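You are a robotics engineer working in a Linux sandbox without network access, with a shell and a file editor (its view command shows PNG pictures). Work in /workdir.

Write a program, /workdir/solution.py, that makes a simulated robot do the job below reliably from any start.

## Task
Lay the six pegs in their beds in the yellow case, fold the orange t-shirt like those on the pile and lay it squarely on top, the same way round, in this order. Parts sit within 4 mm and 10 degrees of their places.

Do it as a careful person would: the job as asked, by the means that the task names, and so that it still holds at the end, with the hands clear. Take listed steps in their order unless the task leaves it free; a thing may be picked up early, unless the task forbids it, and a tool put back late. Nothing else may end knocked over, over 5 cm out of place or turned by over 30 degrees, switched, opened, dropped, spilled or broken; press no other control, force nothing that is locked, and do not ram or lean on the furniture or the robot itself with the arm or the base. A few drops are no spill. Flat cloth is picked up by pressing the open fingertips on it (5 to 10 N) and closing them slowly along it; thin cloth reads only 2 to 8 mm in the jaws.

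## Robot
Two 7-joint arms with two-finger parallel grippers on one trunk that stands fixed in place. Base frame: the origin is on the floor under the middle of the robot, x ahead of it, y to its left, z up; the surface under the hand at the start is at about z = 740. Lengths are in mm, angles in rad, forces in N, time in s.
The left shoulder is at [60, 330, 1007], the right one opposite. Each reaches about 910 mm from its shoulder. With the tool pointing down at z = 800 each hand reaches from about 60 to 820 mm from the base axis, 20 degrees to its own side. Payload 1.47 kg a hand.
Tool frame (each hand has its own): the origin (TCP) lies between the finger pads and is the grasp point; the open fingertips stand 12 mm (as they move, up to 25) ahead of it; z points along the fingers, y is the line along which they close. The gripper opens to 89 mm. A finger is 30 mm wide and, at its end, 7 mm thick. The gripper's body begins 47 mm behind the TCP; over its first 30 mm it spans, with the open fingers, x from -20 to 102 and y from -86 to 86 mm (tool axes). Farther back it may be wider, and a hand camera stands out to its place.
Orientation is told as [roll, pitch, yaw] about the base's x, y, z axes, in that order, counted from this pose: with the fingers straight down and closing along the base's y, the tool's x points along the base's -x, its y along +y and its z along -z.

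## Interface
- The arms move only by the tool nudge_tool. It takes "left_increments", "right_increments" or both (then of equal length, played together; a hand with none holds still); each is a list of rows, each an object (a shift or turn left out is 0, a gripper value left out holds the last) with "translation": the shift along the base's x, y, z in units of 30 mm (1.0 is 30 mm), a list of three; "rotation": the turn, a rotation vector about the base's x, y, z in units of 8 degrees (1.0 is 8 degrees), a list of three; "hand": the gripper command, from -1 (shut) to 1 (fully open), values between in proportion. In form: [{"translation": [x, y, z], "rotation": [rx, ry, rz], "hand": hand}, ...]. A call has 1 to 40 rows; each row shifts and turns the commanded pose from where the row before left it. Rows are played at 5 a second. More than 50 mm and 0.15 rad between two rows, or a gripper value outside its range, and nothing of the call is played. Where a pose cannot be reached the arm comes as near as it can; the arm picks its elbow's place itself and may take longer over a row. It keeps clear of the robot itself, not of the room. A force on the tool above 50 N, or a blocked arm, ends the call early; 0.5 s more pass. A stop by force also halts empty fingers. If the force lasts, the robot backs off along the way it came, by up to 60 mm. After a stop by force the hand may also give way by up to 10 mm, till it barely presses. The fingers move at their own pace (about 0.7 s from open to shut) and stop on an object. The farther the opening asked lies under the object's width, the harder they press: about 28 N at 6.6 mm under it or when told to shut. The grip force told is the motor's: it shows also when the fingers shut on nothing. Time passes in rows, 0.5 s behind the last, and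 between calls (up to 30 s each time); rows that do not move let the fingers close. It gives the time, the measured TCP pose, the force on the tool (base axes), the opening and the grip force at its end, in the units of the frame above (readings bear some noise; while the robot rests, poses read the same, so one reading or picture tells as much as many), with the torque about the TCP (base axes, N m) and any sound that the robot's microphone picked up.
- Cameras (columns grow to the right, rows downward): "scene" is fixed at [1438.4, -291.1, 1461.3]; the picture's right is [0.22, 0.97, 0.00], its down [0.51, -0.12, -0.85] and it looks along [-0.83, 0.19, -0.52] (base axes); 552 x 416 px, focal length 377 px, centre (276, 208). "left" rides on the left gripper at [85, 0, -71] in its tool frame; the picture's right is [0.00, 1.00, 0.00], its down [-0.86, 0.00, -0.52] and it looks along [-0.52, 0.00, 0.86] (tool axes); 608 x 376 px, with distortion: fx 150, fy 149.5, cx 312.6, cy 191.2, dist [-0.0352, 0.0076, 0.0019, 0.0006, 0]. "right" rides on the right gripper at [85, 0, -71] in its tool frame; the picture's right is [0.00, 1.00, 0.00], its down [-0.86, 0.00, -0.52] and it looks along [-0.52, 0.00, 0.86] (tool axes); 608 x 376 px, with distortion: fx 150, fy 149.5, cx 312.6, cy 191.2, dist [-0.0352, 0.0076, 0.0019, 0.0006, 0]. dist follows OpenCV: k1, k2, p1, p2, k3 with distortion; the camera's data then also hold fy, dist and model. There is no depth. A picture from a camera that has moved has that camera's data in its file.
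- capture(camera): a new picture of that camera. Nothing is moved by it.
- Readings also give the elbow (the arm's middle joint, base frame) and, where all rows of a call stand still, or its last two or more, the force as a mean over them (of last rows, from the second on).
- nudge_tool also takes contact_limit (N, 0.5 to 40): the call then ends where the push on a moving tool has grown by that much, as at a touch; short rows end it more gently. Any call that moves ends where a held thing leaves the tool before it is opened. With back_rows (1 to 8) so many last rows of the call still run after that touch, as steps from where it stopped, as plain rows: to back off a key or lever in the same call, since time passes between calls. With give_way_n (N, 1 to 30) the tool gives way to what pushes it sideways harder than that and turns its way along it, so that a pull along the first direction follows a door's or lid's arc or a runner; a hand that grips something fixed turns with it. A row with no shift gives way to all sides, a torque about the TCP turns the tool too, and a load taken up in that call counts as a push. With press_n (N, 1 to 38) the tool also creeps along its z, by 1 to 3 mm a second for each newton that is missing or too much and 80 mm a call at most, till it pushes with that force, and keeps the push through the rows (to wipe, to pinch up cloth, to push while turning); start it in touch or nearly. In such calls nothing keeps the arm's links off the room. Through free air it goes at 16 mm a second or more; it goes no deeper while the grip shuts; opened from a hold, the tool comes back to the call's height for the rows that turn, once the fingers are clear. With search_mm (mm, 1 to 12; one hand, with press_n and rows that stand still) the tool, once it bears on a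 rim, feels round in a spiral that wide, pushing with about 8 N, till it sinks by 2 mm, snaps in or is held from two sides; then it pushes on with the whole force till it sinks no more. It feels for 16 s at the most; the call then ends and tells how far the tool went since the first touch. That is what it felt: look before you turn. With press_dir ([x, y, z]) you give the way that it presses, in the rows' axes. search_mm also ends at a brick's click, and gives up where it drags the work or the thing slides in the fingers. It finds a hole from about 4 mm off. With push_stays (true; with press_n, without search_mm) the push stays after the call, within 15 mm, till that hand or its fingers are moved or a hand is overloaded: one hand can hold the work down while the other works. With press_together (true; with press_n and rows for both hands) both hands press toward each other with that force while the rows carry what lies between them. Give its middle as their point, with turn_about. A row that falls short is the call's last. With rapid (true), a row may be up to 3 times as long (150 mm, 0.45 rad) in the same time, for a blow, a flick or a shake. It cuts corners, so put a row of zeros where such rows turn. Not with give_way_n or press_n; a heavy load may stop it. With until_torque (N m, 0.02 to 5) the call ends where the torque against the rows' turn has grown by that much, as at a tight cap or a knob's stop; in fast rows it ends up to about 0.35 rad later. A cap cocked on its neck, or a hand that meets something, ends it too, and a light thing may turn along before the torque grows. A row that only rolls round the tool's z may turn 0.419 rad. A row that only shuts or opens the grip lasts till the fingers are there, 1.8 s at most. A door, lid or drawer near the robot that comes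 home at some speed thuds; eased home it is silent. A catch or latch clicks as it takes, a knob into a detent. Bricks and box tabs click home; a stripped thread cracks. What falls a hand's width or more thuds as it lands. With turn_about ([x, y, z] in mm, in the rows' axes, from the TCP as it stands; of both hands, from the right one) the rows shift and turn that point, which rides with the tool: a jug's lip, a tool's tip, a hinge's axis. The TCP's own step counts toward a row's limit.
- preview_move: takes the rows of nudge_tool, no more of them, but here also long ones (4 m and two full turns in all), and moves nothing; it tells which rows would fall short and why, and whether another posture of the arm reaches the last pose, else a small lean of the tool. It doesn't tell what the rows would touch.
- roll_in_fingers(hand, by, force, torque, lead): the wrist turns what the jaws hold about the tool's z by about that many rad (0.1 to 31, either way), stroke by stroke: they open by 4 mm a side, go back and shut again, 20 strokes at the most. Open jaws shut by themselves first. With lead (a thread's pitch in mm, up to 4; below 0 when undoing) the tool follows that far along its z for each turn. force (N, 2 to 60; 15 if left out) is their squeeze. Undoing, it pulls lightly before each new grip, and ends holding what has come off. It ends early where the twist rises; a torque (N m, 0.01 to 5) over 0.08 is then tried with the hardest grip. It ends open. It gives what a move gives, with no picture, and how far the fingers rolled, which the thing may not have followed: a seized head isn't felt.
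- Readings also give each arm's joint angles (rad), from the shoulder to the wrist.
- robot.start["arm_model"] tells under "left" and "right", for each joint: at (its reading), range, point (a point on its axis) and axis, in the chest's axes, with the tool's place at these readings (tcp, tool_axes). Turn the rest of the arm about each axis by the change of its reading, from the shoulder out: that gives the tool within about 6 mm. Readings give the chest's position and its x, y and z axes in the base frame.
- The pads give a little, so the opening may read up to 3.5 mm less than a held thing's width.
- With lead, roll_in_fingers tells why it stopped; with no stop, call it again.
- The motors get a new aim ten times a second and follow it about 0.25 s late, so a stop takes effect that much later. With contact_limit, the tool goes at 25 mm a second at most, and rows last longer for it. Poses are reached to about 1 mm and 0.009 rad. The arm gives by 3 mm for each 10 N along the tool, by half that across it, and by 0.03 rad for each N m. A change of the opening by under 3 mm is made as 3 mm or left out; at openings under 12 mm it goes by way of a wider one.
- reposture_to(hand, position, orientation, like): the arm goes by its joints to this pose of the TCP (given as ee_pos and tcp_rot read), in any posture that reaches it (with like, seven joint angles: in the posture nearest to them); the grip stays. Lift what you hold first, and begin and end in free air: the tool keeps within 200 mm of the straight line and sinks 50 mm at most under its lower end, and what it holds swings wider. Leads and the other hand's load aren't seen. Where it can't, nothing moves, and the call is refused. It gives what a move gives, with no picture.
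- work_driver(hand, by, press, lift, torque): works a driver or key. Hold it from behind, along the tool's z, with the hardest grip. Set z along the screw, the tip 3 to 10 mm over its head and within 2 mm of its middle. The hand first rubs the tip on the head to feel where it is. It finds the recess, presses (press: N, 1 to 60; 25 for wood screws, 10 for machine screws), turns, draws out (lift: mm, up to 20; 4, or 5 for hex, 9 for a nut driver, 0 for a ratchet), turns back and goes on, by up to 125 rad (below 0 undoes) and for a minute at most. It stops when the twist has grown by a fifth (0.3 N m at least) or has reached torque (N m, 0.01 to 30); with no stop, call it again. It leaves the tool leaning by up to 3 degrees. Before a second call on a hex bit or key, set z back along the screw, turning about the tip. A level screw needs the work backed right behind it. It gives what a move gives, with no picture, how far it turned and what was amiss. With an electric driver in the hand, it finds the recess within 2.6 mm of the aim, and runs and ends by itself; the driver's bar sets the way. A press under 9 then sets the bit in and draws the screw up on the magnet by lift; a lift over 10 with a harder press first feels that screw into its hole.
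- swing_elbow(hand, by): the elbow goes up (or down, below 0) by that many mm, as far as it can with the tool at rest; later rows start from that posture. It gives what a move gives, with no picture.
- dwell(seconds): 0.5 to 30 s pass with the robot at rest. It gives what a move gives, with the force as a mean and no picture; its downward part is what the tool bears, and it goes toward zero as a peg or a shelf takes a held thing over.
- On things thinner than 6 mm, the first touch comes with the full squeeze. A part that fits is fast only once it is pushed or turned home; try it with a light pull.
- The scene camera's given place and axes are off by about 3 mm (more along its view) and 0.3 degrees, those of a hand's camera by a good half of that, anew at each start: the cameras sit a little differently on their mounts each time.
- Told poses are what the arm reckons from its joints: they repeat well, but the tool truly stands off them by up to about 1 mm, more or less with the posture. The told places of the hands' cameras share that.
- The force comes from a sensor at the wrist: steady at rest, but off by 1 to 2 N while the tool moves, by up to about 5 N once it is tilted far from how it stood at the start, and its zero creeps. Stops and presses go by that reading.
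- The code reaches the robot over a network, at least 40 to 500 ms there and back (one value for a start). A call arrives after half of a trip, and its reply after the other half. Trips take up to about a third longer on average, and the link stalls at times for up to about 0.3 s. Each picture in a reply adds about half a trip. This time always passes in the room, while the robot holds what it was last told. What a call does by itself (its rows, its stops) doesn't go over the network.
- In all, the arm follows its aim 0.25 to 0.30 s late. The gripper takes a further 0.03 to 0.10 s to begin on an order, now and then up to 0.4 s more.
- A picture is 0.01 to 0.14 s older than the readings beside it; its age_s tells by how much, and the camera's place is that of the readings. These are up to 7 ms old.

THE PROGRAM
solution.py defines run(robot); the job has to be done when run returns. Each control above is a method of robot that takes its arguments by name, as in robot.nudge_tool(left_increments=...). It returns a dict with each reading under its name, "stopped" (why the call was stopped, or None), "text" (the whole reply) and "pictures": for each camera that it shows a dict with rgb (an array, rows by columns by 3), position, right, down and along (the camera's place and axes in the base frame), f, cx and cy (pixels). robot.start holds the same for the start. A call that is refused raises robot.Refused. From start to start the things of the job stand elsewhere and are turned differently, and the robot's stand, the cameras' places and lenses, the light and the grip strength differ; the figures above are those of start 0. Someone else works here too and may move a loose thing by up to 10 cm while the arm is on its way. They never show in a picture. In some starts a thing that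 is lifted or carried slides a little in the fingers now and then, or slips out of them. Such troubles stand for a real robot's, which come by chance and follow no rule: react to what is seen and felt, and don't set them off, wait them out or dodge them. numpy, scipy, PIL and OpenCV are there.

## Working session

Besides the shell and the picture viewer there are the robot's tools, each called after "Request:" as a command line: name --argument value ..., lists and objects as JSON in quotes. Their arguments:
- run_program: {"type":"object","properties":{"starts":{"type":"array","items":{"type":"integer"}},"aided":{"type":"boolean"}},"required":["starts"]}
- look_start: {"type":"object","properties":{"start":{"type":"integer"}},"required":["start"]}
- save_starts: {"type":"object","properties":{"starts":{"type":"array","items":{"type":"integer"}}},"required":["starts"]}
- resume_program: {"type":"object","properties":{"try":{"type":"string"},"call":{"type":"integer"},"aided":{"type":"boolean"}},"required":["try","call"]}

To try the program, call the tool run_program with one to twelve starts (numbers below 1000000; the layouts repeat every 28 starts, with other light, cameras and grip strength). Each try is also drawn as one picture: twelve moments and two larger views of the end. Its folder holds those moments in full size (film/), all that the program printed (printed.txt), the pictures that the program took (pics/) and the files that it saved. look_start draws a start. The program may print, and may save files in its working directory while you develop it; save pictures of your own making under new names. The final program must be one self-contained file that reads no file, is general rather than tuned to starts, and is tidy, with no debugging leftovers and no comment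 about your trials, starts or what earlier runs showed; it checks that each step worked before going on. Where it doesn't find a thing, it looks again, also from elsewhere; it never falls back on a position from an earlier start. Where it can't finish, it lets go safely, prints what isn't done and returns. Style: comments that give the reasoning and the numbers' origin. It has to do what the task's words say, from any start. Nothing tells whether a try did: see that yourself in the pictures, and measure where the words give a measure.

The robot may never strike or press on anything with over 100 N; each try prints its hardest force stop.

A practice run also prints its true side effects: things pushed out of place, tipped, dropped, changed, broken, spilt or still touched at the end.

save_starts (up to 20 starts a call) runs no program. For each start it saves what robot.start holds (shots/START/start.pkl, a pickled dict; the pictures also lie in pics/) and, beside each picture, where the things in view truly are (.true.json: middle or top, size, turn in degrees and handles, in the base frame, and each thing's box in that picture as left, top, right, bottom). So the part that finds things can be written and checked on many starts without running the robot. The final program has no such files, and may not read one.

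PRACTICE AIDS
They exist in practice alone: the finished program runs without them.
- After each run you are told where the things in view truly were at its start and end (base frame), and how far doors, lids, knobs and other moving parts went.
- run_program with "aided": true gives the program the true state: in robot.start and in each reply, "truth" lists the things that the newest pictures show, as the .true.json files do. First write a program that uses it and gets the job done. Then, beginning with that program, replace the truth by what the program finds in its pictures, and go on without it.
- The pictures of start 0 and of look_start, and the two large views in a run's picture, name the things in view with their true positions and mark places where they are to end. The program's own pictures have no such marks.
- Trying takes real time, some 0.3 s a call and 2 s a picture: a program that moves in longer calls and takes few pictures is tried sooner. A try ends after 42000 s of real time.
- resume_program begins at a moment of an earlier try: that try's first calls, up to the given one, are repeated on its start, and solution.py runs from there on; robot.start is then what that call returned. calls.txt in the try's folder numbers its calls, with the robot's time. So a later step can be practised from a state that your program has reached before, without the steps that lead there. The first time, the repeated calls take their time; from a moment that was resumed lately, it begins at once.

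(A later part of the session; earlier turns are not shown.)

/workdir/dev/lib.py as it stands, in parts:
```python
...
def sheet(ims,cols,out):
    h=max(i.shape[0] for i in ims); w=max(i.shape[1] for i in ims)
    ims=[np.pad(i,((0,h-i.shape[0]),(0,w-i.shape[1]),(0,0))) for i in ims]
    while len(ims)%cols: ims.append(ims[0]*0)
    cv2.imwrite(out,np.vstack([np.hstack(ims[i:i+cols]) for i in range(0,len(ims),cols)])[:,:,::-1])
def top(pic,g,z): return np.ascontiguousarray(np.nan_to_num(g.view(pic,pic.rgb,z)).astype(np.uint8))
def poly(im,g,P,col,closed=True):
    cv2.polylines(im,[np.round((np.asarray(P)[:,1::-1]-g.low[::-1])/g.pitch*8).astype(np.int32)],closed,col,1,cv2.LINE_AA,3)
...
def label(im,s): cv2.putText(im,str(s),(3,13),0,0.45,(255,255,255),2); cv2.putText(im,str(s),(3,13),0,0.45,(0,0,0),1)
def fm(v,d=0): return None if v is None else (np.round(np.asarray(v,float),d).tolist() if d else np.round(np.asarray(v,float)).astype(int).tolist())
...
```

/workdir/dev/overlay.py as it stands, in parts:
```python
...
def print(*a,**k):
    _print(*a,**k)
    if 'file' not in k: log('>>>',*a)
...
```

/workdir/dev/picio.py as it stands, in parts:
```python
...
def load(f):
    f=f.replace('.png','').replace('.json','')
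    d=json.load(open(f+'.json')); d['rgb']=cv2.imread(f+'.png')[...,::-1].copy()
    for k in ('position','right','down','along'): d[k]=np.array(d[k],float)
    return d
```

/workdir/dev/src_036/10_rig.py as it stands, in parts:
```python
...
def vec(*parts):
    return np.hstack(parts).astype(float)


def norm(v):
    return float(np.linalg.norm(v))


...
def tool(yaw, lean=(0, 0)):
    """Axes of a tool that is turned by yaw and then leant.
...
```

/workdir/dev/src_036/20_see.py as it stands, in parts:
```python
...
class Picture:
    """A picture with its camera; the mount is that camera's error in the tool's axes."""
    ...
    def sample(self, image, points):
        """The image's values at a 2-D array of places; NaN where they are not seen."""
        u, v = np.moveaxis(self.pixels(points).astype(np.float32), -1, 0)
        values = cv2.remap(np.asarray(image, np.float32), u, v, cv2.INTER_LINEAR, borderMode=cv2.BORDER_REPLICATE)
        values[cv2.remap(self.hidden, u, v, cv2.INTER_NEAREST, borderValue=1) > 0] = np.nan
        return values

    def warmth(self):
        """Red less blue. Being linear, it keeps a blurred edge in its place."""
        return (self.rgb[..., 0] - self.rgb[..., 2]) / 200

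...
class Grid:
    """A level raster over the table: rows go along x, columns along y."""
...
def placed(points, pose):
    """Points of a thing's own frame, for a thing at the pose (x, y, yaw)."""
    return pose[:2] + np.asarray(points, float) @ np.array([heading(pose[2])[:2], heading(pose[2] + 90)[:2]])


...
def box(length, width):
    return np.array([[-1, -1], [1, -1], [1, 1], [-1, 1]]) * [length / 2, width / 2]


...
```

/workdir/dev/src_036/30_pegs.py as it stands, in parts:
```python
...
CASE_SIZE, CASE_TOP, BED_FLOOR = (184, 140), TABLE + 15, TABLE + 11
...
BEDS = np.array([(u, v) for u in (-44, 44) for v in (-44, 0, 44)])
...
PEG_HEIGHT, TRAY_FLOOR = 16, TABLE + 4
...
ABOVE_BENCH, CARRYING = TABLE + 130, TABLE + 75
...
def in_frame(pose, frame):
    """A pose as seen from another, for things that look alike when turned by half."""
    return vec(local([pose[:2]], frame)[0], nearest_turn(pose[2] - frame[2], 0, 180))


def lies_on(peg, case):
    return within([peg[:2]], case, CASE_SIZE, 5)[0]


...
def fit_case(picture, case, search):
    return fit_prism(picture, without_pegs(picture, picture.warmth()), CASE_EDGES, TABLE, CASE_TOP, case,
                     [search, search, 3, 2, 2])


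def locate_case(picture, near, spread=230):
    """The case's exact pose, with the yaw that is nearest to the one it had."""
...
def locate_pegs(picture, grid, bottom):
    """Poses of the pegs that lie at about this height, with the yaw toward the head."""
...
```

View /workdir/runs/036_start61/film.png

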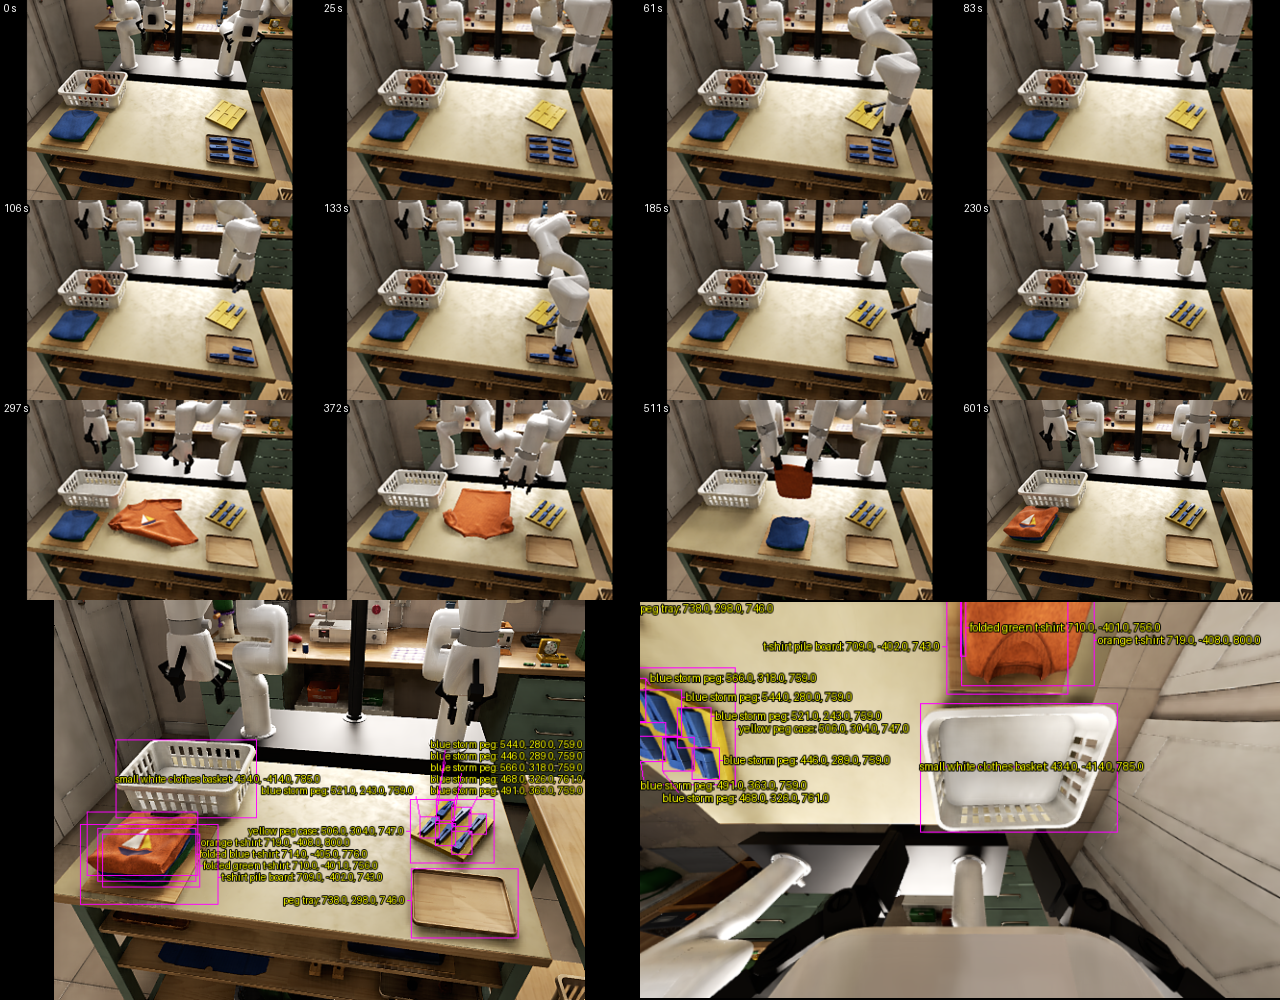

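```bash
cd /workdir; cat dev/lib.py dev/picio.py; ls runs/036_start63/pics | head -80; sed -n 1,140p runs/036_start63/calls.txt | cut -c1-170
```

```text
import sys,pickle,glob,json,numpy as np,cv2
exec(''.join(open(f).read() for f in sorted(glob.glob('/workdir/dev/src/*.py'))))
def cap(f):
    p,t,w=pickle.load(open(f,'rb')); return Picture(p,p.get('opening',{'pick_peg':33,'seat_peg':18.4,'is_seated':30}.get(w[0],89)) if 'dist' in p else None),t,w
def shot(n,cam):
    s=pickle.load(open(f'/workdir/shots/{n}/start.pkl','rb'))
    t=json.load(open(glob.glob(f'/workdir/shots/{n}/pics/*{cam}.true.json')[0]))
    return Picture(s['pictures'][cam],None if cam=='scene' else 89),t,s
def sheet(ims,cols,out):
    h=max(i.shape[0] for i in ims); w=max(i.shape[1] for i in ims)
    ims=[np.pad(i,((0,h-i.shape[0]),(0,w-i.shape[1]),(0,0))) for i in ims]
    while len(ims)%cols: ims.append(ims[0]*0)
    cv2.imwrite(out,np.vstack([np.hstack(ims[i:i+cols]) for i in range(0,len(ims),cols)])[:,:,::-1])
def top(pic,g,z): return np.ascontiguousarray(np.nan_to_num(g.view(pic,pic.rgb,z)).astype(np.uint8))
def poly(im,g,P,col,closed=True):
    cv2.polylines(im,[np.round((np.asarray(P)[:,1::-1]-g.low[::-1])/g.pitch*8).astype(np.int32)],closed,col,1,cv2.LINE_AA,3)
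def dot(im,g,p,col,r=3):
    cv2.circle(im,tuple(int(v) for v in np.round((np.asarray(p)[1::-1]-g.low[::-1])/g.pitch)),r,col,-1)
def label(im,s): cv2.putText(im,str(s),(3,13),0,0.45,(255,255,255),2); cv2.putText(im,str(s),(3,13),0,0.45,(0,0,0),1)
def fm(v,d=0): return None if v is None else (np.round(np.asarray(v,float),d).tolist() if d else np.round(np.asarray(v,float)).astype(int).tolist())
def things(n):
    out={}
    for f in glob.glob(f'/workdir/shots/{n}/pics/*.true.json'):
        t=json.load(open(f))
        if isinstance(t,dict): t=t.get('things',t)
        for x in t: out[(x['name'],tuple(x['centre']))]=x
    return list(out.values())
import json,cv2,numpy as np
def load(f):
    f=f.replace('.png','').replace('.json','')
    d=json.load(open(f+'.json')); d['rgb']=cv2.imread(f+'.png')[...,::-1].copy()
    for k in ('position','right','down','along'): d[k]=np.array(d[k],float)
    return d
000_left.json
000_left.png
000_right.json
000_right.png
000_scene.json
000_scene.png
004_left.json
004_left.png
007_left.json
007_left.png
010_left.json
010_left.png
012_left.json
012_left.png
015_left.json
015_left.png
017_left.json
017_left.png
028_left.json
028_left.png
048_left.json
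048_left.png
051_left.json
051_left.png
053_left.json
053_left.png
064_left.json
064_left.png
072_left.json
072_left.png
075_left.json
075_left.png
077_left.json
077_left.png
088_left.json
088_left.png
096_left.json
096_left.png
099_left.json
099_left.png
101_left.json
101_left.png
111_left.json
111_left.png
119_left.json
119_left.png
121_left.json
121_left.png
123_left.json
123_left.png
134_left.json
134_left.png
136_left.json
136_left.png
139_left.json
139_left.png
141_left.json
141_left.png
150_left.json
150_left.png
158_left.json
158_left.png
160_left.json
160_left.png
163_left.json
163_left.png
174_left.json
174_left.png
176_left.json
176_left.png
185_left.json
185_left.png
193_left.json
193_left.png
195_left.json
195_left.png
197_left.json
197_left.png
206_left.json
206_left.png
1 7.6 s nudge_tool
2 9.0 s nudge_tool
3 9.2 s capture
4 15.4 s nudge_tool
5 15.7 s capture
6 21.5 s nudge_tool
7 21.8 s capture
8 24.5 s nudge_tool
9 24.7 s capture
10 27.9 s nudge_tool
11 28.1 s capture
12 31.5 s nudge_tool
13 31.8 s capture
14 33.8 s nudge_tool
15 36.6 s nudge_tool
16 38.8 s nudge_tool
17 40.5 s nudge_tool
18 41.7 s nudge_tool
19 43.5 s nudge_tool
20 46.6 s nudge_tool
21 46.9 s capture
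22 49.8 s nudge_tool
23 51.5 s nudge_tool
24 52.8 s nudge_tool
25 53.8 s nudge_tool
26 55.2 s nudge_tool
27 56.2 s nudge_tool
28 57.5 s nudge_tool
29 58.7 s nudge_tool
30 60.0 s nudge_tool
31 61.0 s nudge_tool
32 62.4 s nudge_tool
33 63.5 s nudge_tool
34 64.9 s nudge_tool
35 66.1 s nudge_tool
36 68.0 s nudge_tool
37 69.2 s nudge_tool
38 69.5 s capture
39 72.8 s nudge_tool
40 73.1 s capture
41 76.4 s nudge_tool
42 76.6 s capture
43 78.6 s nudge_tool
44 81.4 s nudge_tool
45 83.6 s nudge_tool
46 84.8 s nudge_tool
47 85.9 s nudge_tool
48 87.7 s nudge_tool
49 90.2 s nudge_tool
50 90.5 s capture
51 93.2 s nudge_tool
52 94.2 s nudge_tool
53 95.7 s nudge_tool
54 96.8 s nudge_tool
55 98.8 s nudge_tool
56 99.8 s nudge_tool
57 100.0 s capture
58 103.0 s nudge_tool
59 103.2 s capture
60 106.8 s nudge_tool
61 107.1 s capture
62 109.2 s nudge_tool
63 112.0 s nudge_tool
64 114.2 s nudge_tool
65 115.2 s nudge_tool
66 117.1 s nudge_tool
67 119.0 s nudge_tool
68 121.3 s nudge_tool
69 121.6 s capture
70 124.5 s nudge_tool
71 125.5 s nudge_tool
72 127.0 s nudge_tool
73 128.2 s nudge_tool
74 130.2 s nudge_tool
75 131.5 s nudge_tool
76 131.8 s capture
77 134.9 s nudge_tool
78 135.2 s capture
79 138.2 s nudge_tool
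80 138.5 s capture
81 140.6 s nudge_tool
82 143.3 s nudge_tool
83 145.6 s nudge_tool
84 146.7 s nudge_tool
85 147.9 s nudge_tool
86 149.6 s nudge_tool
87 152.6 s nudge_tool
88 152.9 s capture
89 155.8 s nudge_tool
90 156.8 s nudge_tool
91 158.3 s nudge_tool
92 159.5 s nudge_tool
93 161.4 s nudge_tool
94 162.7 s nudge_tool
95 163.0 s capture
96 166.1 s nudge_tool
97 166.3 s capture
98 169.6 s nudge_tool
99 169.8 s capture
100 171.9 s nudge_tool
101 174.4 s nudge_tool
102 176.5 s nudge_tool
103 177.4 s nudge_tool
104 178.6 s nudge_tool
105 180.6 s nudge_tool
106 182.1 s nudge_tool
107 184.4 s nudge_tool
108 184.6 s capture
109 188.0 s nudge_tool
110 188.2 s capture
111 191.8 s nudge_tool
112 192.0 s capture
113 196.8 s nudge_tool
114 197.1 s capture
115 199.7 s nudge_tool
116 202.5 s nudge_tool
117 204.5 s nudge_tool
118 205.5 s nudge_tool
119 206.7 s nudge_tool
120 208.4 s nudge_tool
121 211.4 s nudge_tool
122 211.6 s capture
123 214.5 s nudge_tool
124 215.5 s nudge_tool
125 217.1 s nudge_tool
126 218.2 s nudge_tool
127 220.2 s nudge_tool
128 222.3 s nudge_tool
129 222.6 s capture
130 225.6 s nudge_tool
131 225.9 s capture
132 229.1 s nudge_tool
133 229.3 s capture
134 232.0 s nudge_tool
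135 234.6 s nudge_tool
136 236.7 s nudge_tool
137 237.7 s nudge_tool
138 238.8 s nudge_tool
139 240.6 s nudge_tool
140 242.8 s nudge_tool
```

```bash
cd /workdir; cat > dev/upegs.py <<'PY'
"""upegs.py OUT RUN:START...: the last inspection of the case in unaided tries: each peg's offset from its bed"""
exec(open('/workdir/dev/lib.py').read()); exec(open('/workdir/dev/picio.py').read())
def lefts(run,s): return sorted(glob.glob(f'runs/{run}_start{s}/pics/*_left.json'),key=lambda f:int(f.split('/')[-1].split('_')[0]))[1:]
def mount_of(fs):
    case=locate_case(Picture(load(fs[0]),89),vec(520,220,0),380)
    shots=[(load(f),locate_case(Picture(load(f),89),case)) for f in fs[1:3]]
    m=np.zeros(3)
    for _ in range(3):
        fits=[fit_case(Picture(d,89,m),seen,4) for d,seen in shots]
        sc=np.mean([x for _,x,_ in fits])
        m+=tool(-270).T@vec((fits[0][0]-fits[1][0])[:2]/2,(Picture(shots[1][0],89,m).position[2]-CASE_TOP)*(1/sc-1))
    return m,case
if __name__=='__main__':
  ims=[]
  for a in sys.argv[2:]:
    run,s=a.split(':'); fs=lefts(run,s); m,case=mount_of(fs)
    pic=Picture(load(fs[-1]),30,m); seen=locate_case(pic,case); out=[]
    pegs=locate_pegs(pic,Grid(seen[:2]-160,seen[:2]+160,1.5),BED_FLOOR+1)
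    for peg in pegs:
        u,v,t=in_frame(peg,seen); b=BEDS[np.argmin(np.linalg.norm(BEDS-[u,v],axis=1))]
        head=np.sign(np.cos(np.radians(peg[2]-seen[2])))
        out.append((fm(peg[:2]),round(head*(u-b[0]),1),round(head*(v-b[1]),1),round(t,1)))
    print(a,fm(m,1),fm(seen,1),' '.join(f'{p[0]},{p[1]}:({x:+.1f},{y:+.1f},{t:+.1f})' for p,x,y,t in out))
    g=Grid(seen[:2]-115,seen[:2]+115,0.6); im=top(pic,g,CASE_TOP)
    for b in BEDS: poly(im,g,placed(box(79,22)+b,seen),(255,0,0))
    im=np.ascontiguousarray(im[::-1,::-1]); label(im,a); ims.append(im)
  sheet(ims,4,sys.argv[1])
PY
python3 dev/upegs.py tmp/b.png 036:64 036:73 036:56 036:79 036:71 036:74 036:76 036:59 036:65 036:66 033:50 033:51 033:53 033:55 033:28 033:30 033:32 033:34 033:45 033:47; echo; python3 dev/upegs.py tmp/a.png 036:61 036:63 033:29 033:36
```

```text
036:64 [-1.4, -0.7, -2.5] [588.0, 187.2, -85.7] 630,234:(-0.5,-1.2,+0.9) 547,140:(+0.0,+0.8,-1.0) 592,143:(+0.0,-0.8,+0.8) 635,148:(-0.9,-0.2,-1.3) 586,231:(-0.4,-1.2,+1.2) 540,227:(+0.6,-0.7,+0.3)
036:73 [1.5, -1.4, -0.1] [531.0, 294.1, -19.0] 557,238:(+1.0,+0.2,-1.1) 588,322:(-0.5,-0.8,+0.5) 476,266:(-1.2,+0.1,-1.0) 572,281:(-1.0,+1.3,-0.9) 505,351:(-0.6,-1.4,+1.4) 490,308:(+0.3,+0.2,-0.1)
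036:56 [-0.2, -1.2, -0.3] [520.9, 137.6, 54.8] 460,128:(-0.9,-0.7,+0.8) 510,200:(+1.2,+0.6,-1.2) 546,173:(-0.8,-0.2,+0.4) 532,76:(+0.4,-0.5,+0.8) 583,147:(+1.0,+1.1,-0.5) 495,102:(-0.2,+0.4,-0.1)
036:79 [-0.1, -0.7, -1.0] [465.6, 143.1, -46.4] 529,141:(+0.9,+0.1,-0.8) 468,206:(-0.0,-0.7,+1.4) 497,112:(+0.0,-1.2,+1.6) 436,175:(-0.4,-0.1,+0.5) 403,146:(+1.2,-0.9,-3.8) 465,81:(-0.0,-0.6,-1.0)
036:71 [-2.9, 1.6, 1.4] [467.0, 143.0, -57.7] 528,130:(-0.2,+0.5,-1.0) 490,106:(+0.2,+0.2,-0.2) 442,180:(+0.8,+1.0,-0.3) 452,82:(+0.3,+0.9,-1.1) 406,156:(+0.0,-0.7,+0.5) 482,203:(-0.6,-0.5,+1.3)
036:74 [1.0, -0.9, 1.4] [470.7, 186.0, 17.9] 512,200:(-0.7,+1.1,-1.2) 416,215:(-1.1,-0.8,+1.3) 526,157:(+0.7,+0.7,-0.1) 498,243:(+0.8,-1.7,+0.6) 428,173:(-0.8,+1.2,-1.5) 441,131:(+0.8,-0.4,-0.2)
036:76 [-2.2, 0.9, 2.7] [450.6, 238.6, 41.9] 448,178:(-1.2,-0.9,-3.2) 452,301:(-1.2,+1.2,-0.4) 388,242:(+0.2,-0.9,+0.6) 512,234:(+1.0,+0.2,-0.8) 482,268:(-0.9,+0.6,+0.3) 417,209:(-0.5,-0.0,+0.6)
036:59 [1.0, 0.8, 1.2] [512.1, 138.1, 5.2] 556,142:(+0.4,-0.5,+0.8) 551,187:(+1.1,-1.2,+1.2) 464,179:(+0.2,-1.4,+1.5) 472,89:(+0.6,+1.6,-0.7) 560,97:(+0.4,+1.1,-1.9) 468,134:(+0.1,-0.4,+0.0)
036:65 [0.1, 0.1, -2.5] [533.1, 226.1, -79.5] 584,191:(-0.5,+0.2,-0.0) 570,277:(-0.6,-1.4,+0.9) 526,270:(+0.1,-0.6,+1.0) 482,262:(-0.5,-0.1,-0.1) 541,183:(+0.5,-0.2,+0.4) 497,175:(+0.2,+1.0,-0.5)
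036:66 [-1.8, 1.5, 2.5] [506.0, 334.8, -68.6] 532,391:(-0.8,-0.6,+1.4) 490,376:(+0.1,+0.4,+1.1) 522,293:(-0.2,+0.5,+0.4) 563,310:(-0.3,-0.1,-1.6) 447,359:(-0.3,-1.5,+0.4) 479,278:(+0.8,+1.8,+0.1)
033:50 [-0.8, -0.2, -2.8] [532.4, 204.6, 69.4] 588,229:(+1.4,-0.0,-1.4) 547,245:(-0.4,+0.2,+0.0) 506,261:(-0.1,+1.1,-0.4) 558,148:(+0.0,+0.1,+0.8) 475,180:(-0.7,-0.9,+0.8) 517,163:(-0.2,+0.2,+0.0)
033:51 [-1.3, 3.0, 0.9] [466.9, 145.0, -46.4] 497,113:(+0.0,-0.4,-0.4) 529,143:(-0.1,-0.1,+0.8) 471,208:(-1.1,-2.0,-0.3) 437,177:(-0.4,-0.7,+1.4) 405,146:(+0.5,+0.1,+0.9) 465,83:(+0.3,-0.2,-0.7)
033:53 [-2.8, -2.2, 1.1] [521.7, 274.0, 37.9] 556,301:(-0.1,+0.3,+0.7) 459,282:(+0.2,-1.2,-0.4) 583,265:(+1.0,+1.3,-0.2) 529,338:(+0.7,+1.8,-0.3) 515,213:(+1.5,-0.0,+1.1) 487,248:(+0.3,+0.6,+0.4)
033:55 [-1.1, 0.5, 4.5] [523.9, 308.0, -85.2] 572,267:(+0.5,+0.2,-0.9) 565,355:(-0.3,-0.5,+0.5) 521,351:(-1.3,-0.4,+0.8) 477,348:(+0.5,+0.3,+0.2) 528,264:(+0.2,-0.5,+0.0) 483,261:(+0.7,+0.8,-1.4)
033:28 [1.2, -0.6, 0.1] [521.7, 136.7, 54.9] 511,198:(-0.3,+0.4,-1.0) 584,148:(-0.6,+0.6,-0.5) 534,76:(+1.3,-1.0,-0.1) 548,172:(+0.0,-0.6,+0.4) 460,126:(-0.3,-0.5,+1.0) 497,102:(+1.3,-0.4,+0.1)
033:30 [0.1, -0.6, -0.4] [511.5, 257.5, 77.6] 521,299:(-1.1,-0.5,+1.1) 477,310:(-0.4,+0.9,-1.2) 564,290:(+0.7,+0.6,-1.5) 546,206:(+1.0,-0.9,+0.8) 458,225:(-0.5,-1.5,-0.1) 502,215:(-0.1,+0.6,-0.4)
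033:32 [0.1, 0.2, -1.3] [468.7, 245.7, 67.7] 444,304:(+0.0,+1.0,-0.5) 527,268:(+0.8,+1.5,-0.1) 494,189:(+0.9,-0.7,-0.2) 411,222:(-0.4,-0.9,+0.5) 487,286:(+0.5,-1.6,+1.0) 453,205:(+0.7,-0.8,-0.2)
033:34 [-1.6, 0.5, 1.7] [506.9, 258.9, 43.0] 508,321:(-1.3,+0.6,+0.5) 444,262:(-0.3,-1.0,-0.9) 569,257:(+0.0,+0.2,-1.5) 538,289:(-0.5,+0.3,+0.6) 505,197:(+0.3,+0.2,+0.7) 475,229:(-0.1,-0.3,+0.5)
033:45 [0.6, 1.3, -1.9] [532.0, 292.2, -19.4] 588,319:(-0.0,+0.0,+1.4) 559,236:(-0.1,-0.4,-0.3) 505,349:(+0.6,-0.5,+1.8) 573,277:(+0.1,-0.9,+1.2) 475,266:(+0.6,-0.4,+0.0) 491,306:(+0.4,-0.4,+0.1)
033:47 [-0.7, -0.7, 0.6] [521.4, 264.6, -78.9] 471,299:(+0.9,+0.7,+0.7) 513,307:(-0.8,-0.3,+0.5) 557,316:(-0.7,-1.1,+0.8) 575,231:(-0.7,+1.9,+0.2) 531,222:(+0.0,-0.7,+0.1) 487,213:(-0.2,-0.0,-0.7)

036:61 [0.6, 1.7, -2.5] [506.0, 302.1, -31.1] 492,361:(-1.5,+0.5,+1.7) 543,279:(-0.0,+0.8,-2.3) 566,316:(-0.1,-0.8,-1.7) 446,288:(+0.2,-1.1,-3.7) 521,243:(+0.4,-0.7,-0.4) 467,323:(-0.4,+2.3,-3.0)
036:63 [-0.7, 1.2, 0.5] [500.8, 186.5, -39.8] 494,249:(+1.7,+0.1,+1.1) 536,159:(-0.9,-1.0,+0.9) 564,193:(+0.4,+0.8,-0.1) 439,182:(-0.3,+1.3,+2.1) 469,215:(-1.6,-1.4,+1.2) 509,124:(+2.5,+1.0,+2.8)
033:29 [-1.1, 0.4, -0.5] [514.1, 279.8, 5.6] 467,320:(-0.8,-0.4,+1.3) 552,328:(+1.3,-0.5,+0.9) 556,283:(-1.6,-1.3,+1.4) 561,239:(+1.1,+1.2,-0.3) 471,276:(+0.4,+0.3,-0.2) 474,231:(+0.4,+0.4,-0.2)
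033:36 [-2.0, 0.7, 2.7] [588.6, 185.3, -85.8] 586,228:(-1.2,-0.8,+1.1) 635,145:(-0.4,-0.3,-1.1) 631,231:(-1.0,-1.2,-0.1) 593,141:(-0.1,-1.1,+0.8) 542,225:(+0.5,+0.3,+0.1) 546,137:(-0.8,+2.2,-1.1)
```

View /workdir/tmp/a.png

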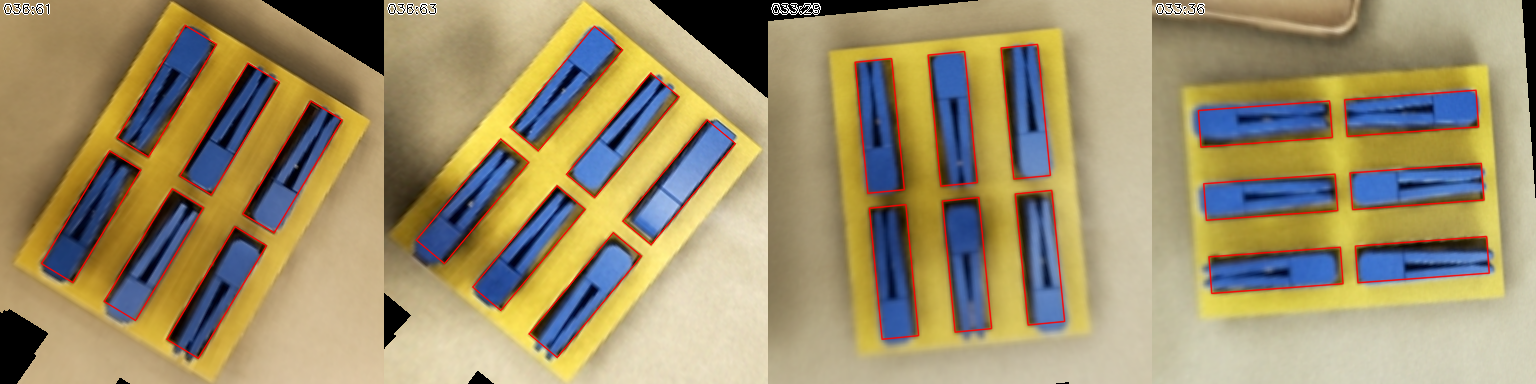

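View /workdir/tmp/b.png

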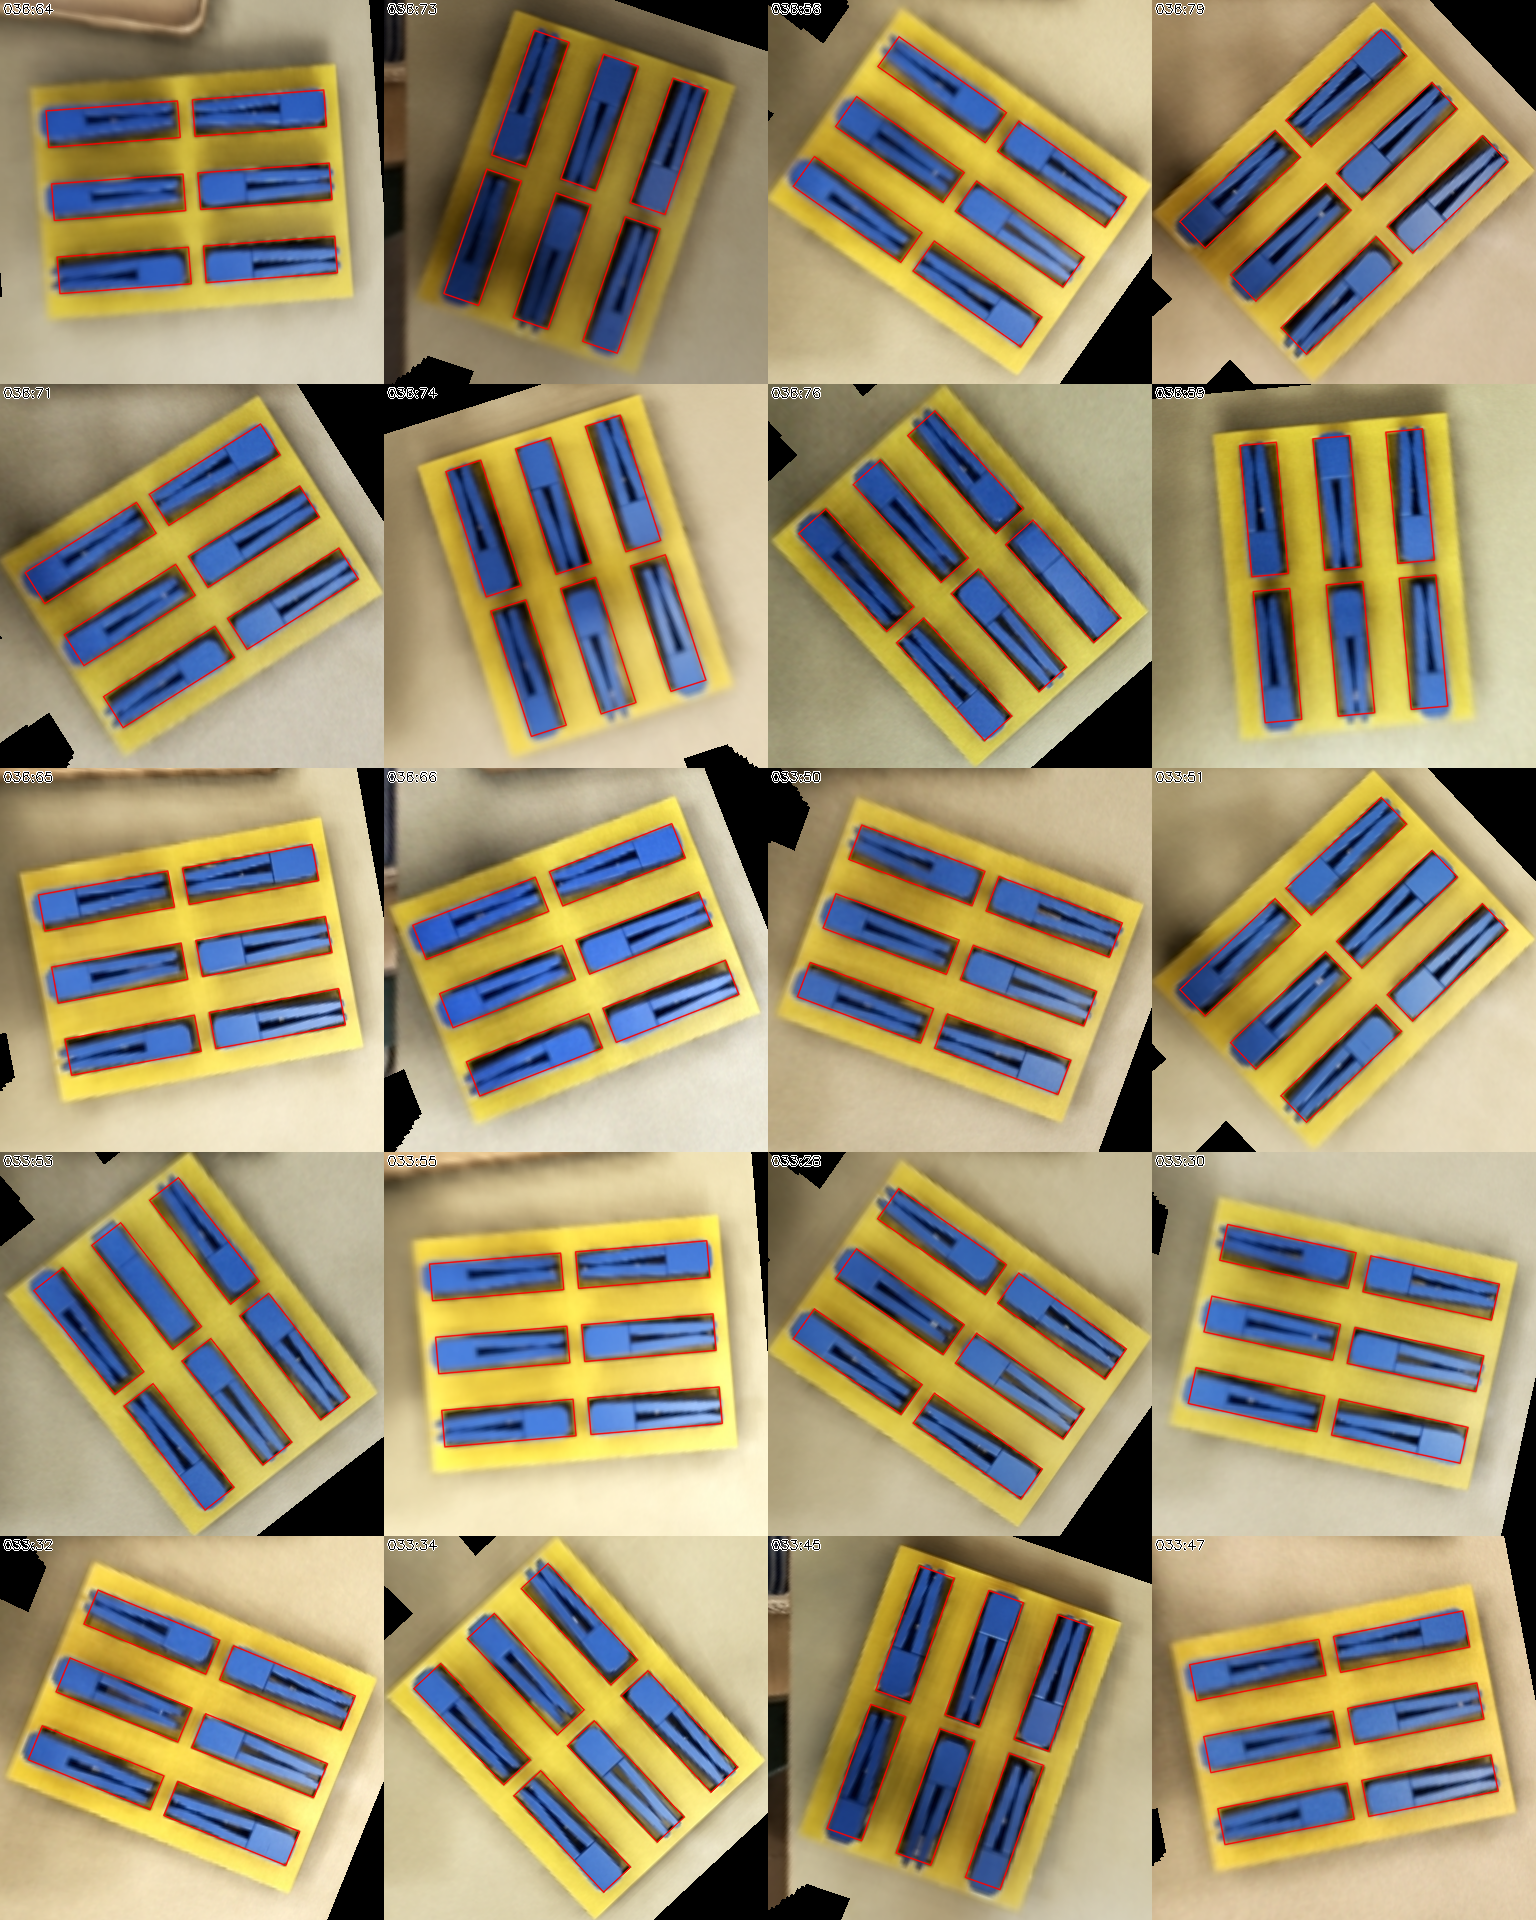

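```bash
cd /workdir; python3 - <<'PY'
import json,glob
t=json.load(open(glob.glob('shots/0/pics/*scene.true.json')[0]))
if isinstance(t,dict): print(t.keys()); t=t.get('things',t)
for x in t:
    if 'peg' in x['name']: print(x)
PY
ls dev/*.py | tr '\n' ' '; cat dev/build.sh; ls runs | awk -F_ '{print $1}' | uniq -c | tr '\n' ' '
```

```text
dict_keys(['time_s', 'things'])
{'name': 'yellow peg case', 'centre': [520.0, 137.0, 747.0], 'size': [184.0, 140.0, 15.0], 'yaw': -125.0, 'tilt': 0, 'foot_top_z': [740.0, 755.0], 'box': [306, 216, 373, 255]}
{'name': 'blue storm peg', 'centre': [683.0, 114.0, 752.0], 'size': [76.0, 19.0, 16.0], 'yaw': 89.0, 'tilt': 0, 'foot_top_z': [744.0, 760.0], 'box': [340, 261, 367, 271]}
{'name': 'blue storm peg', 'centre': [694.0, 208.0, 752.0], 'size': [76.0, 19.0, 16.0], 'yaw': 76.0, 'tilt': 0, 'foot_top_z': [744.0, 760.0], 'box': [372, 260, 399, 268]}
{'name': 'blue storm peg', 'centre': [727.0, 109.0, 752.0], 'size': [76.0, 19.0, 16.0], 'yaw': -93.0, 'tilt': 0, 'foot_top_z': [744.0, 760.0], 'box': [344, 272, 372, 283]}
{'name': 'blue storm peg', 'centre': [738.0, 203.0, 752.0], 'size': [76.0, 19.0, 16.0], 'yaw': -103.0, 'tilt': 0, 'foot_top_z': [744.0, 760.0], 'box': [377, 270, 406, 279]}
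{'name': 'blue storm peg', 'centre': [771.0, 104.0, 752.0], 'size': [76.0, 19.0, 16.0], 'yaw': 87.0, 'tilt': 0, 'foot_top_z': [744.0, 760.0], 'box': [348, 282, 377, 293]}
{'name': 'blue storm peg', 'centre': [782.0, 198.0, 752.0], 'size': [76.0, 19.0, 16.0], 'yaw': 78.0, 'tilt': 0, 'foot_top_z': [744.0, 760.0], 'box': [382, 281, 412, 290]}
dev/base.py dev/crops.py dev/e1.py dev/e10.py dev/e11.py dev/e12.py dev/e13.py dev/e2.py dev/e3.py dev/e4.py dev/e5.py dev/e6.py dev/e7.py dev/e8.py dev/e9.py dev/ed.py dev/ends.py dev/final_v1.py dev/final_v2.py dev/hangs.py dev/lib.py dev/montage.py dev/overlay.py dev/picio.py dev/showcap.py dev/stacks.py dev/tops.py dev/upegs.py dev/ustacks.py dev/watch.py dev/x_b2.py dev/x_board.py dev/x_f1.py dev/x_pegs.py dev/x_probe.py dev/x_r1.py dev/x_s1.py dev/x_s2.py dev/x_s3.py #!/bin/sh
# build.sh EXPERIMENT: core + logging overlay + experiment
cd /workdir; cat dev/src/*.py dev/overlay.py "$1" > solution.py; python3 -m py_compile solution.py
      1 002       1 004       1 005       3 006       4 007       4 008       1 009       1 010       1 011       1 012       1 013       1 014       1 015       1 016       8 017       6 018       5 019       1 020       8 021       6 022       4 023       6 024       4 025       4 026      12 027       4 028      12 029      12 030       6 031       6 032      12 033       1 034       1 035      12 036 
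```

```bash
cd /workdir; cat > dev/slots.py <<'PY'
exec(open('/workdir/dev/upegs.py').read().split("if __name__")[0])
def dip(pic,peg,z):
    g=Grid((-8,-7),(8.1,7.1),0.5)
    blue=-pic.sample(pic.warmth(),np.dstack([placed(g.xy,peg),np.full(g.shape,z)])).mean(axis=0)
    banks=np.minimum(np.maximum.accumulate(blue),np.maximum.accumulate(blue[::-1])[::-1])
    return np.max(banks-blue)/blue.max()
def one(a):
    run,s=a.split(':'); fs=lefts(run,s); m,case=mount_of(fs); R=[]
    for f in fs[3:]:
        d=load(f)
        if abs(d['position'][2]-ABOVE_BENCH-96)>6: continue
        pic=Picture(d,30,m)
        try: seen=locate_case(pic,case)
        except Setback: continue
        if abs(norm(seen[:2]-d['position'][:2])-30)>14: continue
        case=seen
        for peg in locate_pegs(pic,Grid(seen[:2]-160,seen[:2]+160,1.5),BED_FLOOR+1):
            if lies_on(peg,seen): R.append((dip(pic,peg,BED_FLOOR+PEG_HEIGHT),a,f.split('/')[-1][:3],fm(peg)))
    return R
if __name__=='__main__':
    from multiprocessing import Pool
    A=[d.split('/')[-1].replace('_start',':') for d in sorted(glob.glob('runs/033_*')+glob.glob('runs/036_*'))]
    with Pool(4) as p: R=sum(p.map(one,A),[])
    print(len(R),'nan',sum(np.isnan(r[0]) for r in R))
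    R=sorted(r for r in R if not np.isnan(r[0]))
    for r in R[:32]: print(round(float(r[0]),3),*r[1:])
    print(np.percentile([r[0] for r in R],[10,50,90]))
PY
nproc; time python3 dev/slots.py; cat dev/overlay.py dev/x_pegs.py
```

```text
2
719 nan 0
0.0 033:53 184 [556, 301, 39]
0.0 033:53 205 [556, 301, 38]
0.0 036:63 415 [509, 124, 323]
0.0 036:76 360 [448, 178, 219]
0.0 033:53 105 [556, 301, 39]
0.001 036:76 169 [448, 178, 43]
0.001 033:53 162 [556, 301, 218]
0.001 036:63 220 [509, 124, 323]
0.002 033:53 403 [556, 301, 39]
0.003 033:53 127 [556, 301, 38]
0.288 036:74 372 [441, 131, 198]
0.301 033:29 174 [470, 276, 6]
0.313 036:73 150 [476, 267, 160]
0.313 033:29 391 [474, 231, 185]
0.32 036:74 182 [442, 131, 198]
0.325 036:73 128 [477, 267, 160]
0.326 036:74 161 [416, 216, 199]
0.326 033:29 391 [471, 276, 5]
0.327 036:74 182 [428, 173, 17]
0.33 033:47 036 [558, 316, 102]
0.33 033:29 146 [470, 276, 6]
0.334 036:74 139 [427, 173, 17]
0.336 036:74 139 [416, 216, 199]
0.342 036:64 084 [630, 234, 95]
0.344 036:64 130 [630, 234, 95]
0.348 036:71 153 [481, 203, 123]
0.349 036:74 076 [407, 213, 198]
0.35 033:55 631 [565, 355, 95]
0.35 036:74 372 [428, 173, 16]
0.356 036:64 151 [541, 227, 275]
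0.356 036:64 130 [540, 227, 275]
0.358 033:29 195 [470, 276, 5]
[0.39520444 0.59239364 0.77290794]

# ===== development overlay: logging only =====
import time as _time, sys as _sys
def log(*a):
    with open('log.txt','a') as f: print(*a,file=f)
def fm(v,d=0): return None if v is None else (np.round(np.asarray(v,float),d).tolist() if d else np.round(np.asarray(v,float)).astype(int).tolist())
LAST={}; THINGS={}; NOW=[]; CALL=[0]
class Spy:
    def __init__(s,robot):
        s.r=robot; s.start=robot.start; s.Refused=robot.Refused; s.note(robot.start)
    def note(s,r):
        LAST.update({k:v for k,v in r.items() if 'grip_width' in k})
        if r.get('truth') is not None and r.get('pictures'):
            NOW[:]=r['truth']
        for t in r.get('truth',[]): THINGS[t['name']]=t
    def __getattr__(s,name):
        def call(**kw):
            t=_time.time()
            try: r=getattr(s.r,name)(**kw)
            except s.Refused as e: CALL[0]+=1; log('    REFUSED',name,kw.get('hand'),fm(kw.get('position')),str(e)[:200]); raise
            CALL[0]+=1; s.note(r)
            f=_sys._getframe(1); who=[]
            while f and len(who)<2:
                if f.f_code.co_name not in ('play','move','go','grip','look','touch_down','wrapped','<listcomp>','<dictcomp>'): who.append(f.f_code.co_name)
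                f=f.f_back
            if name=='capture':
                import pickle
                sh=THINGS.get('orange t-shirt')
                pickle.dump((dict(r['pictures'][kw['camera']],opening=r.get(kw['camera']+'_grip_width',LAST.get(kw['camera']+'_grip_width'))),list(NOW),who),open(f'cap_{CALL[0]:03d}.pkl','wb'))
                log(f"#{CALL[0]} cap {kw['camera']} {who[0]}",*([fm(sh['own_corners']),fm(sh['neck']),sh['lies_open']] if sh and 'peg' not in ''.join(who) else []))
            else:
                hs=[h for h in SIDE if h+'_increments' in kw or kw.get('hand')==h] or list(SIDE)
                log(f"#{CALL[0]} {who[0]} t={r['time_s']} r={_time.time()-t:.0f}",*[f"{h[0].upper()}={fm(r[h+'_ee_pos'],1 if 'peg' in ''.join(who) else 0)} w{r[h+'_grip_width']} g{r[h+'_gripper_force']:.0f} {fm(r[h+'_contact_force'])}"+(f" e{fm(r[h+'_elbow'])} j{fm(np.degrees(r[h+'_joint angles']))}" if 'reach' in r['text'] or name=='reposture_to' else '') for h in hs],(r.get('stopped') or '').replace('the force on the tool changed by as much as was asked','TOUCH').replace('stopped in ','').split('; the commanded')[0][:110],*['!!'+l[:190] for l in r['text'].split('\n') if 'reach' in l or 'sound' in l or 'sank' in l])
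            return r
        return call
def spy_on(*names):
    for n in names:
        def make(f,n):
            def wrapped(*a,**k):
                r=f(*a,**k)
                def show(x):
                    if isinstance(x,(tuple,list)): return [show(y) for y in x]
                    if isinstance(x,np.ndarray): return fm(x,1) if x.size<20 else x.shape
                    if isinstance(x,(float,np.floating)): return round(float(x),3)
                    return x
                log('   ',n,show(r)); return r
            return wrapped
        globals()[n]=make(globals()[n],n)
_print=print
def print(*a,**k):
    _print(*a,**k)
    if 'file' not in k: log('>>>',*a)
P0={0:406.4,1:460.6,2:450.5,3:420.6,4:473.7,5:444.1,6:384.8,7:365.0,8:428.0,9:451.0,10:389.0,11:385.6,12:404.8,13:449.7,14:387.2,15:398.2,16:374.2,17:443.4,18:376.6,19:381.5,20:443.5,21:422.4,22:381.4,23:436.0,24:362.3,25:445.6,26:457.4,27:455.0}
def variant(robot,starts): return int(np.argmin([abs(P0[s]-robot.start['right_ee_pos'][0]) for s in starts]))
_move=Rig.move
def move(self,ways,step=40,**o):
    ok=_move(self,ways,step,**o)
    for h,w in ways.items():
        t=[x[0] for x in w if x[0] is not None]
        if t and 'contact_limit' not in o and norm(self.tip(h)-t[-1])>6: log('    SHORT',h,fm(t[-1]),fm(self.tip(h)-t[-1]))
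    return ok
Rig.move=move
spy_on('locate_case','locate_pegs','inspect_case','pick_peg','feel_for_bed')
def run(robot):
    rig=Rig(Spy(robot))
    rig.move({'left':[(vec(500,270,1050),tool(-270),None)],'right':[(vec(480,-330,1080),tool(-180),None)]})
    try: lay_pegs(rig)
    except Setback as s: print('Not done:',s)
    log('mount',fm(rig.mount['left'],1))
    rig.go('left',vec(450,330,1050),tool(-180))
    for p,y in (((560,-430,1050),-180),((620,-480,1000),-180),((520,-330,1050),-270),((520,-130,1050),-270)):
        rig.go('right',vec(p),tool(y)); rig.look('right')
    rig.look('scene')
real	2m16.661s
user	4m27.740s
sys	0m0.971s
```

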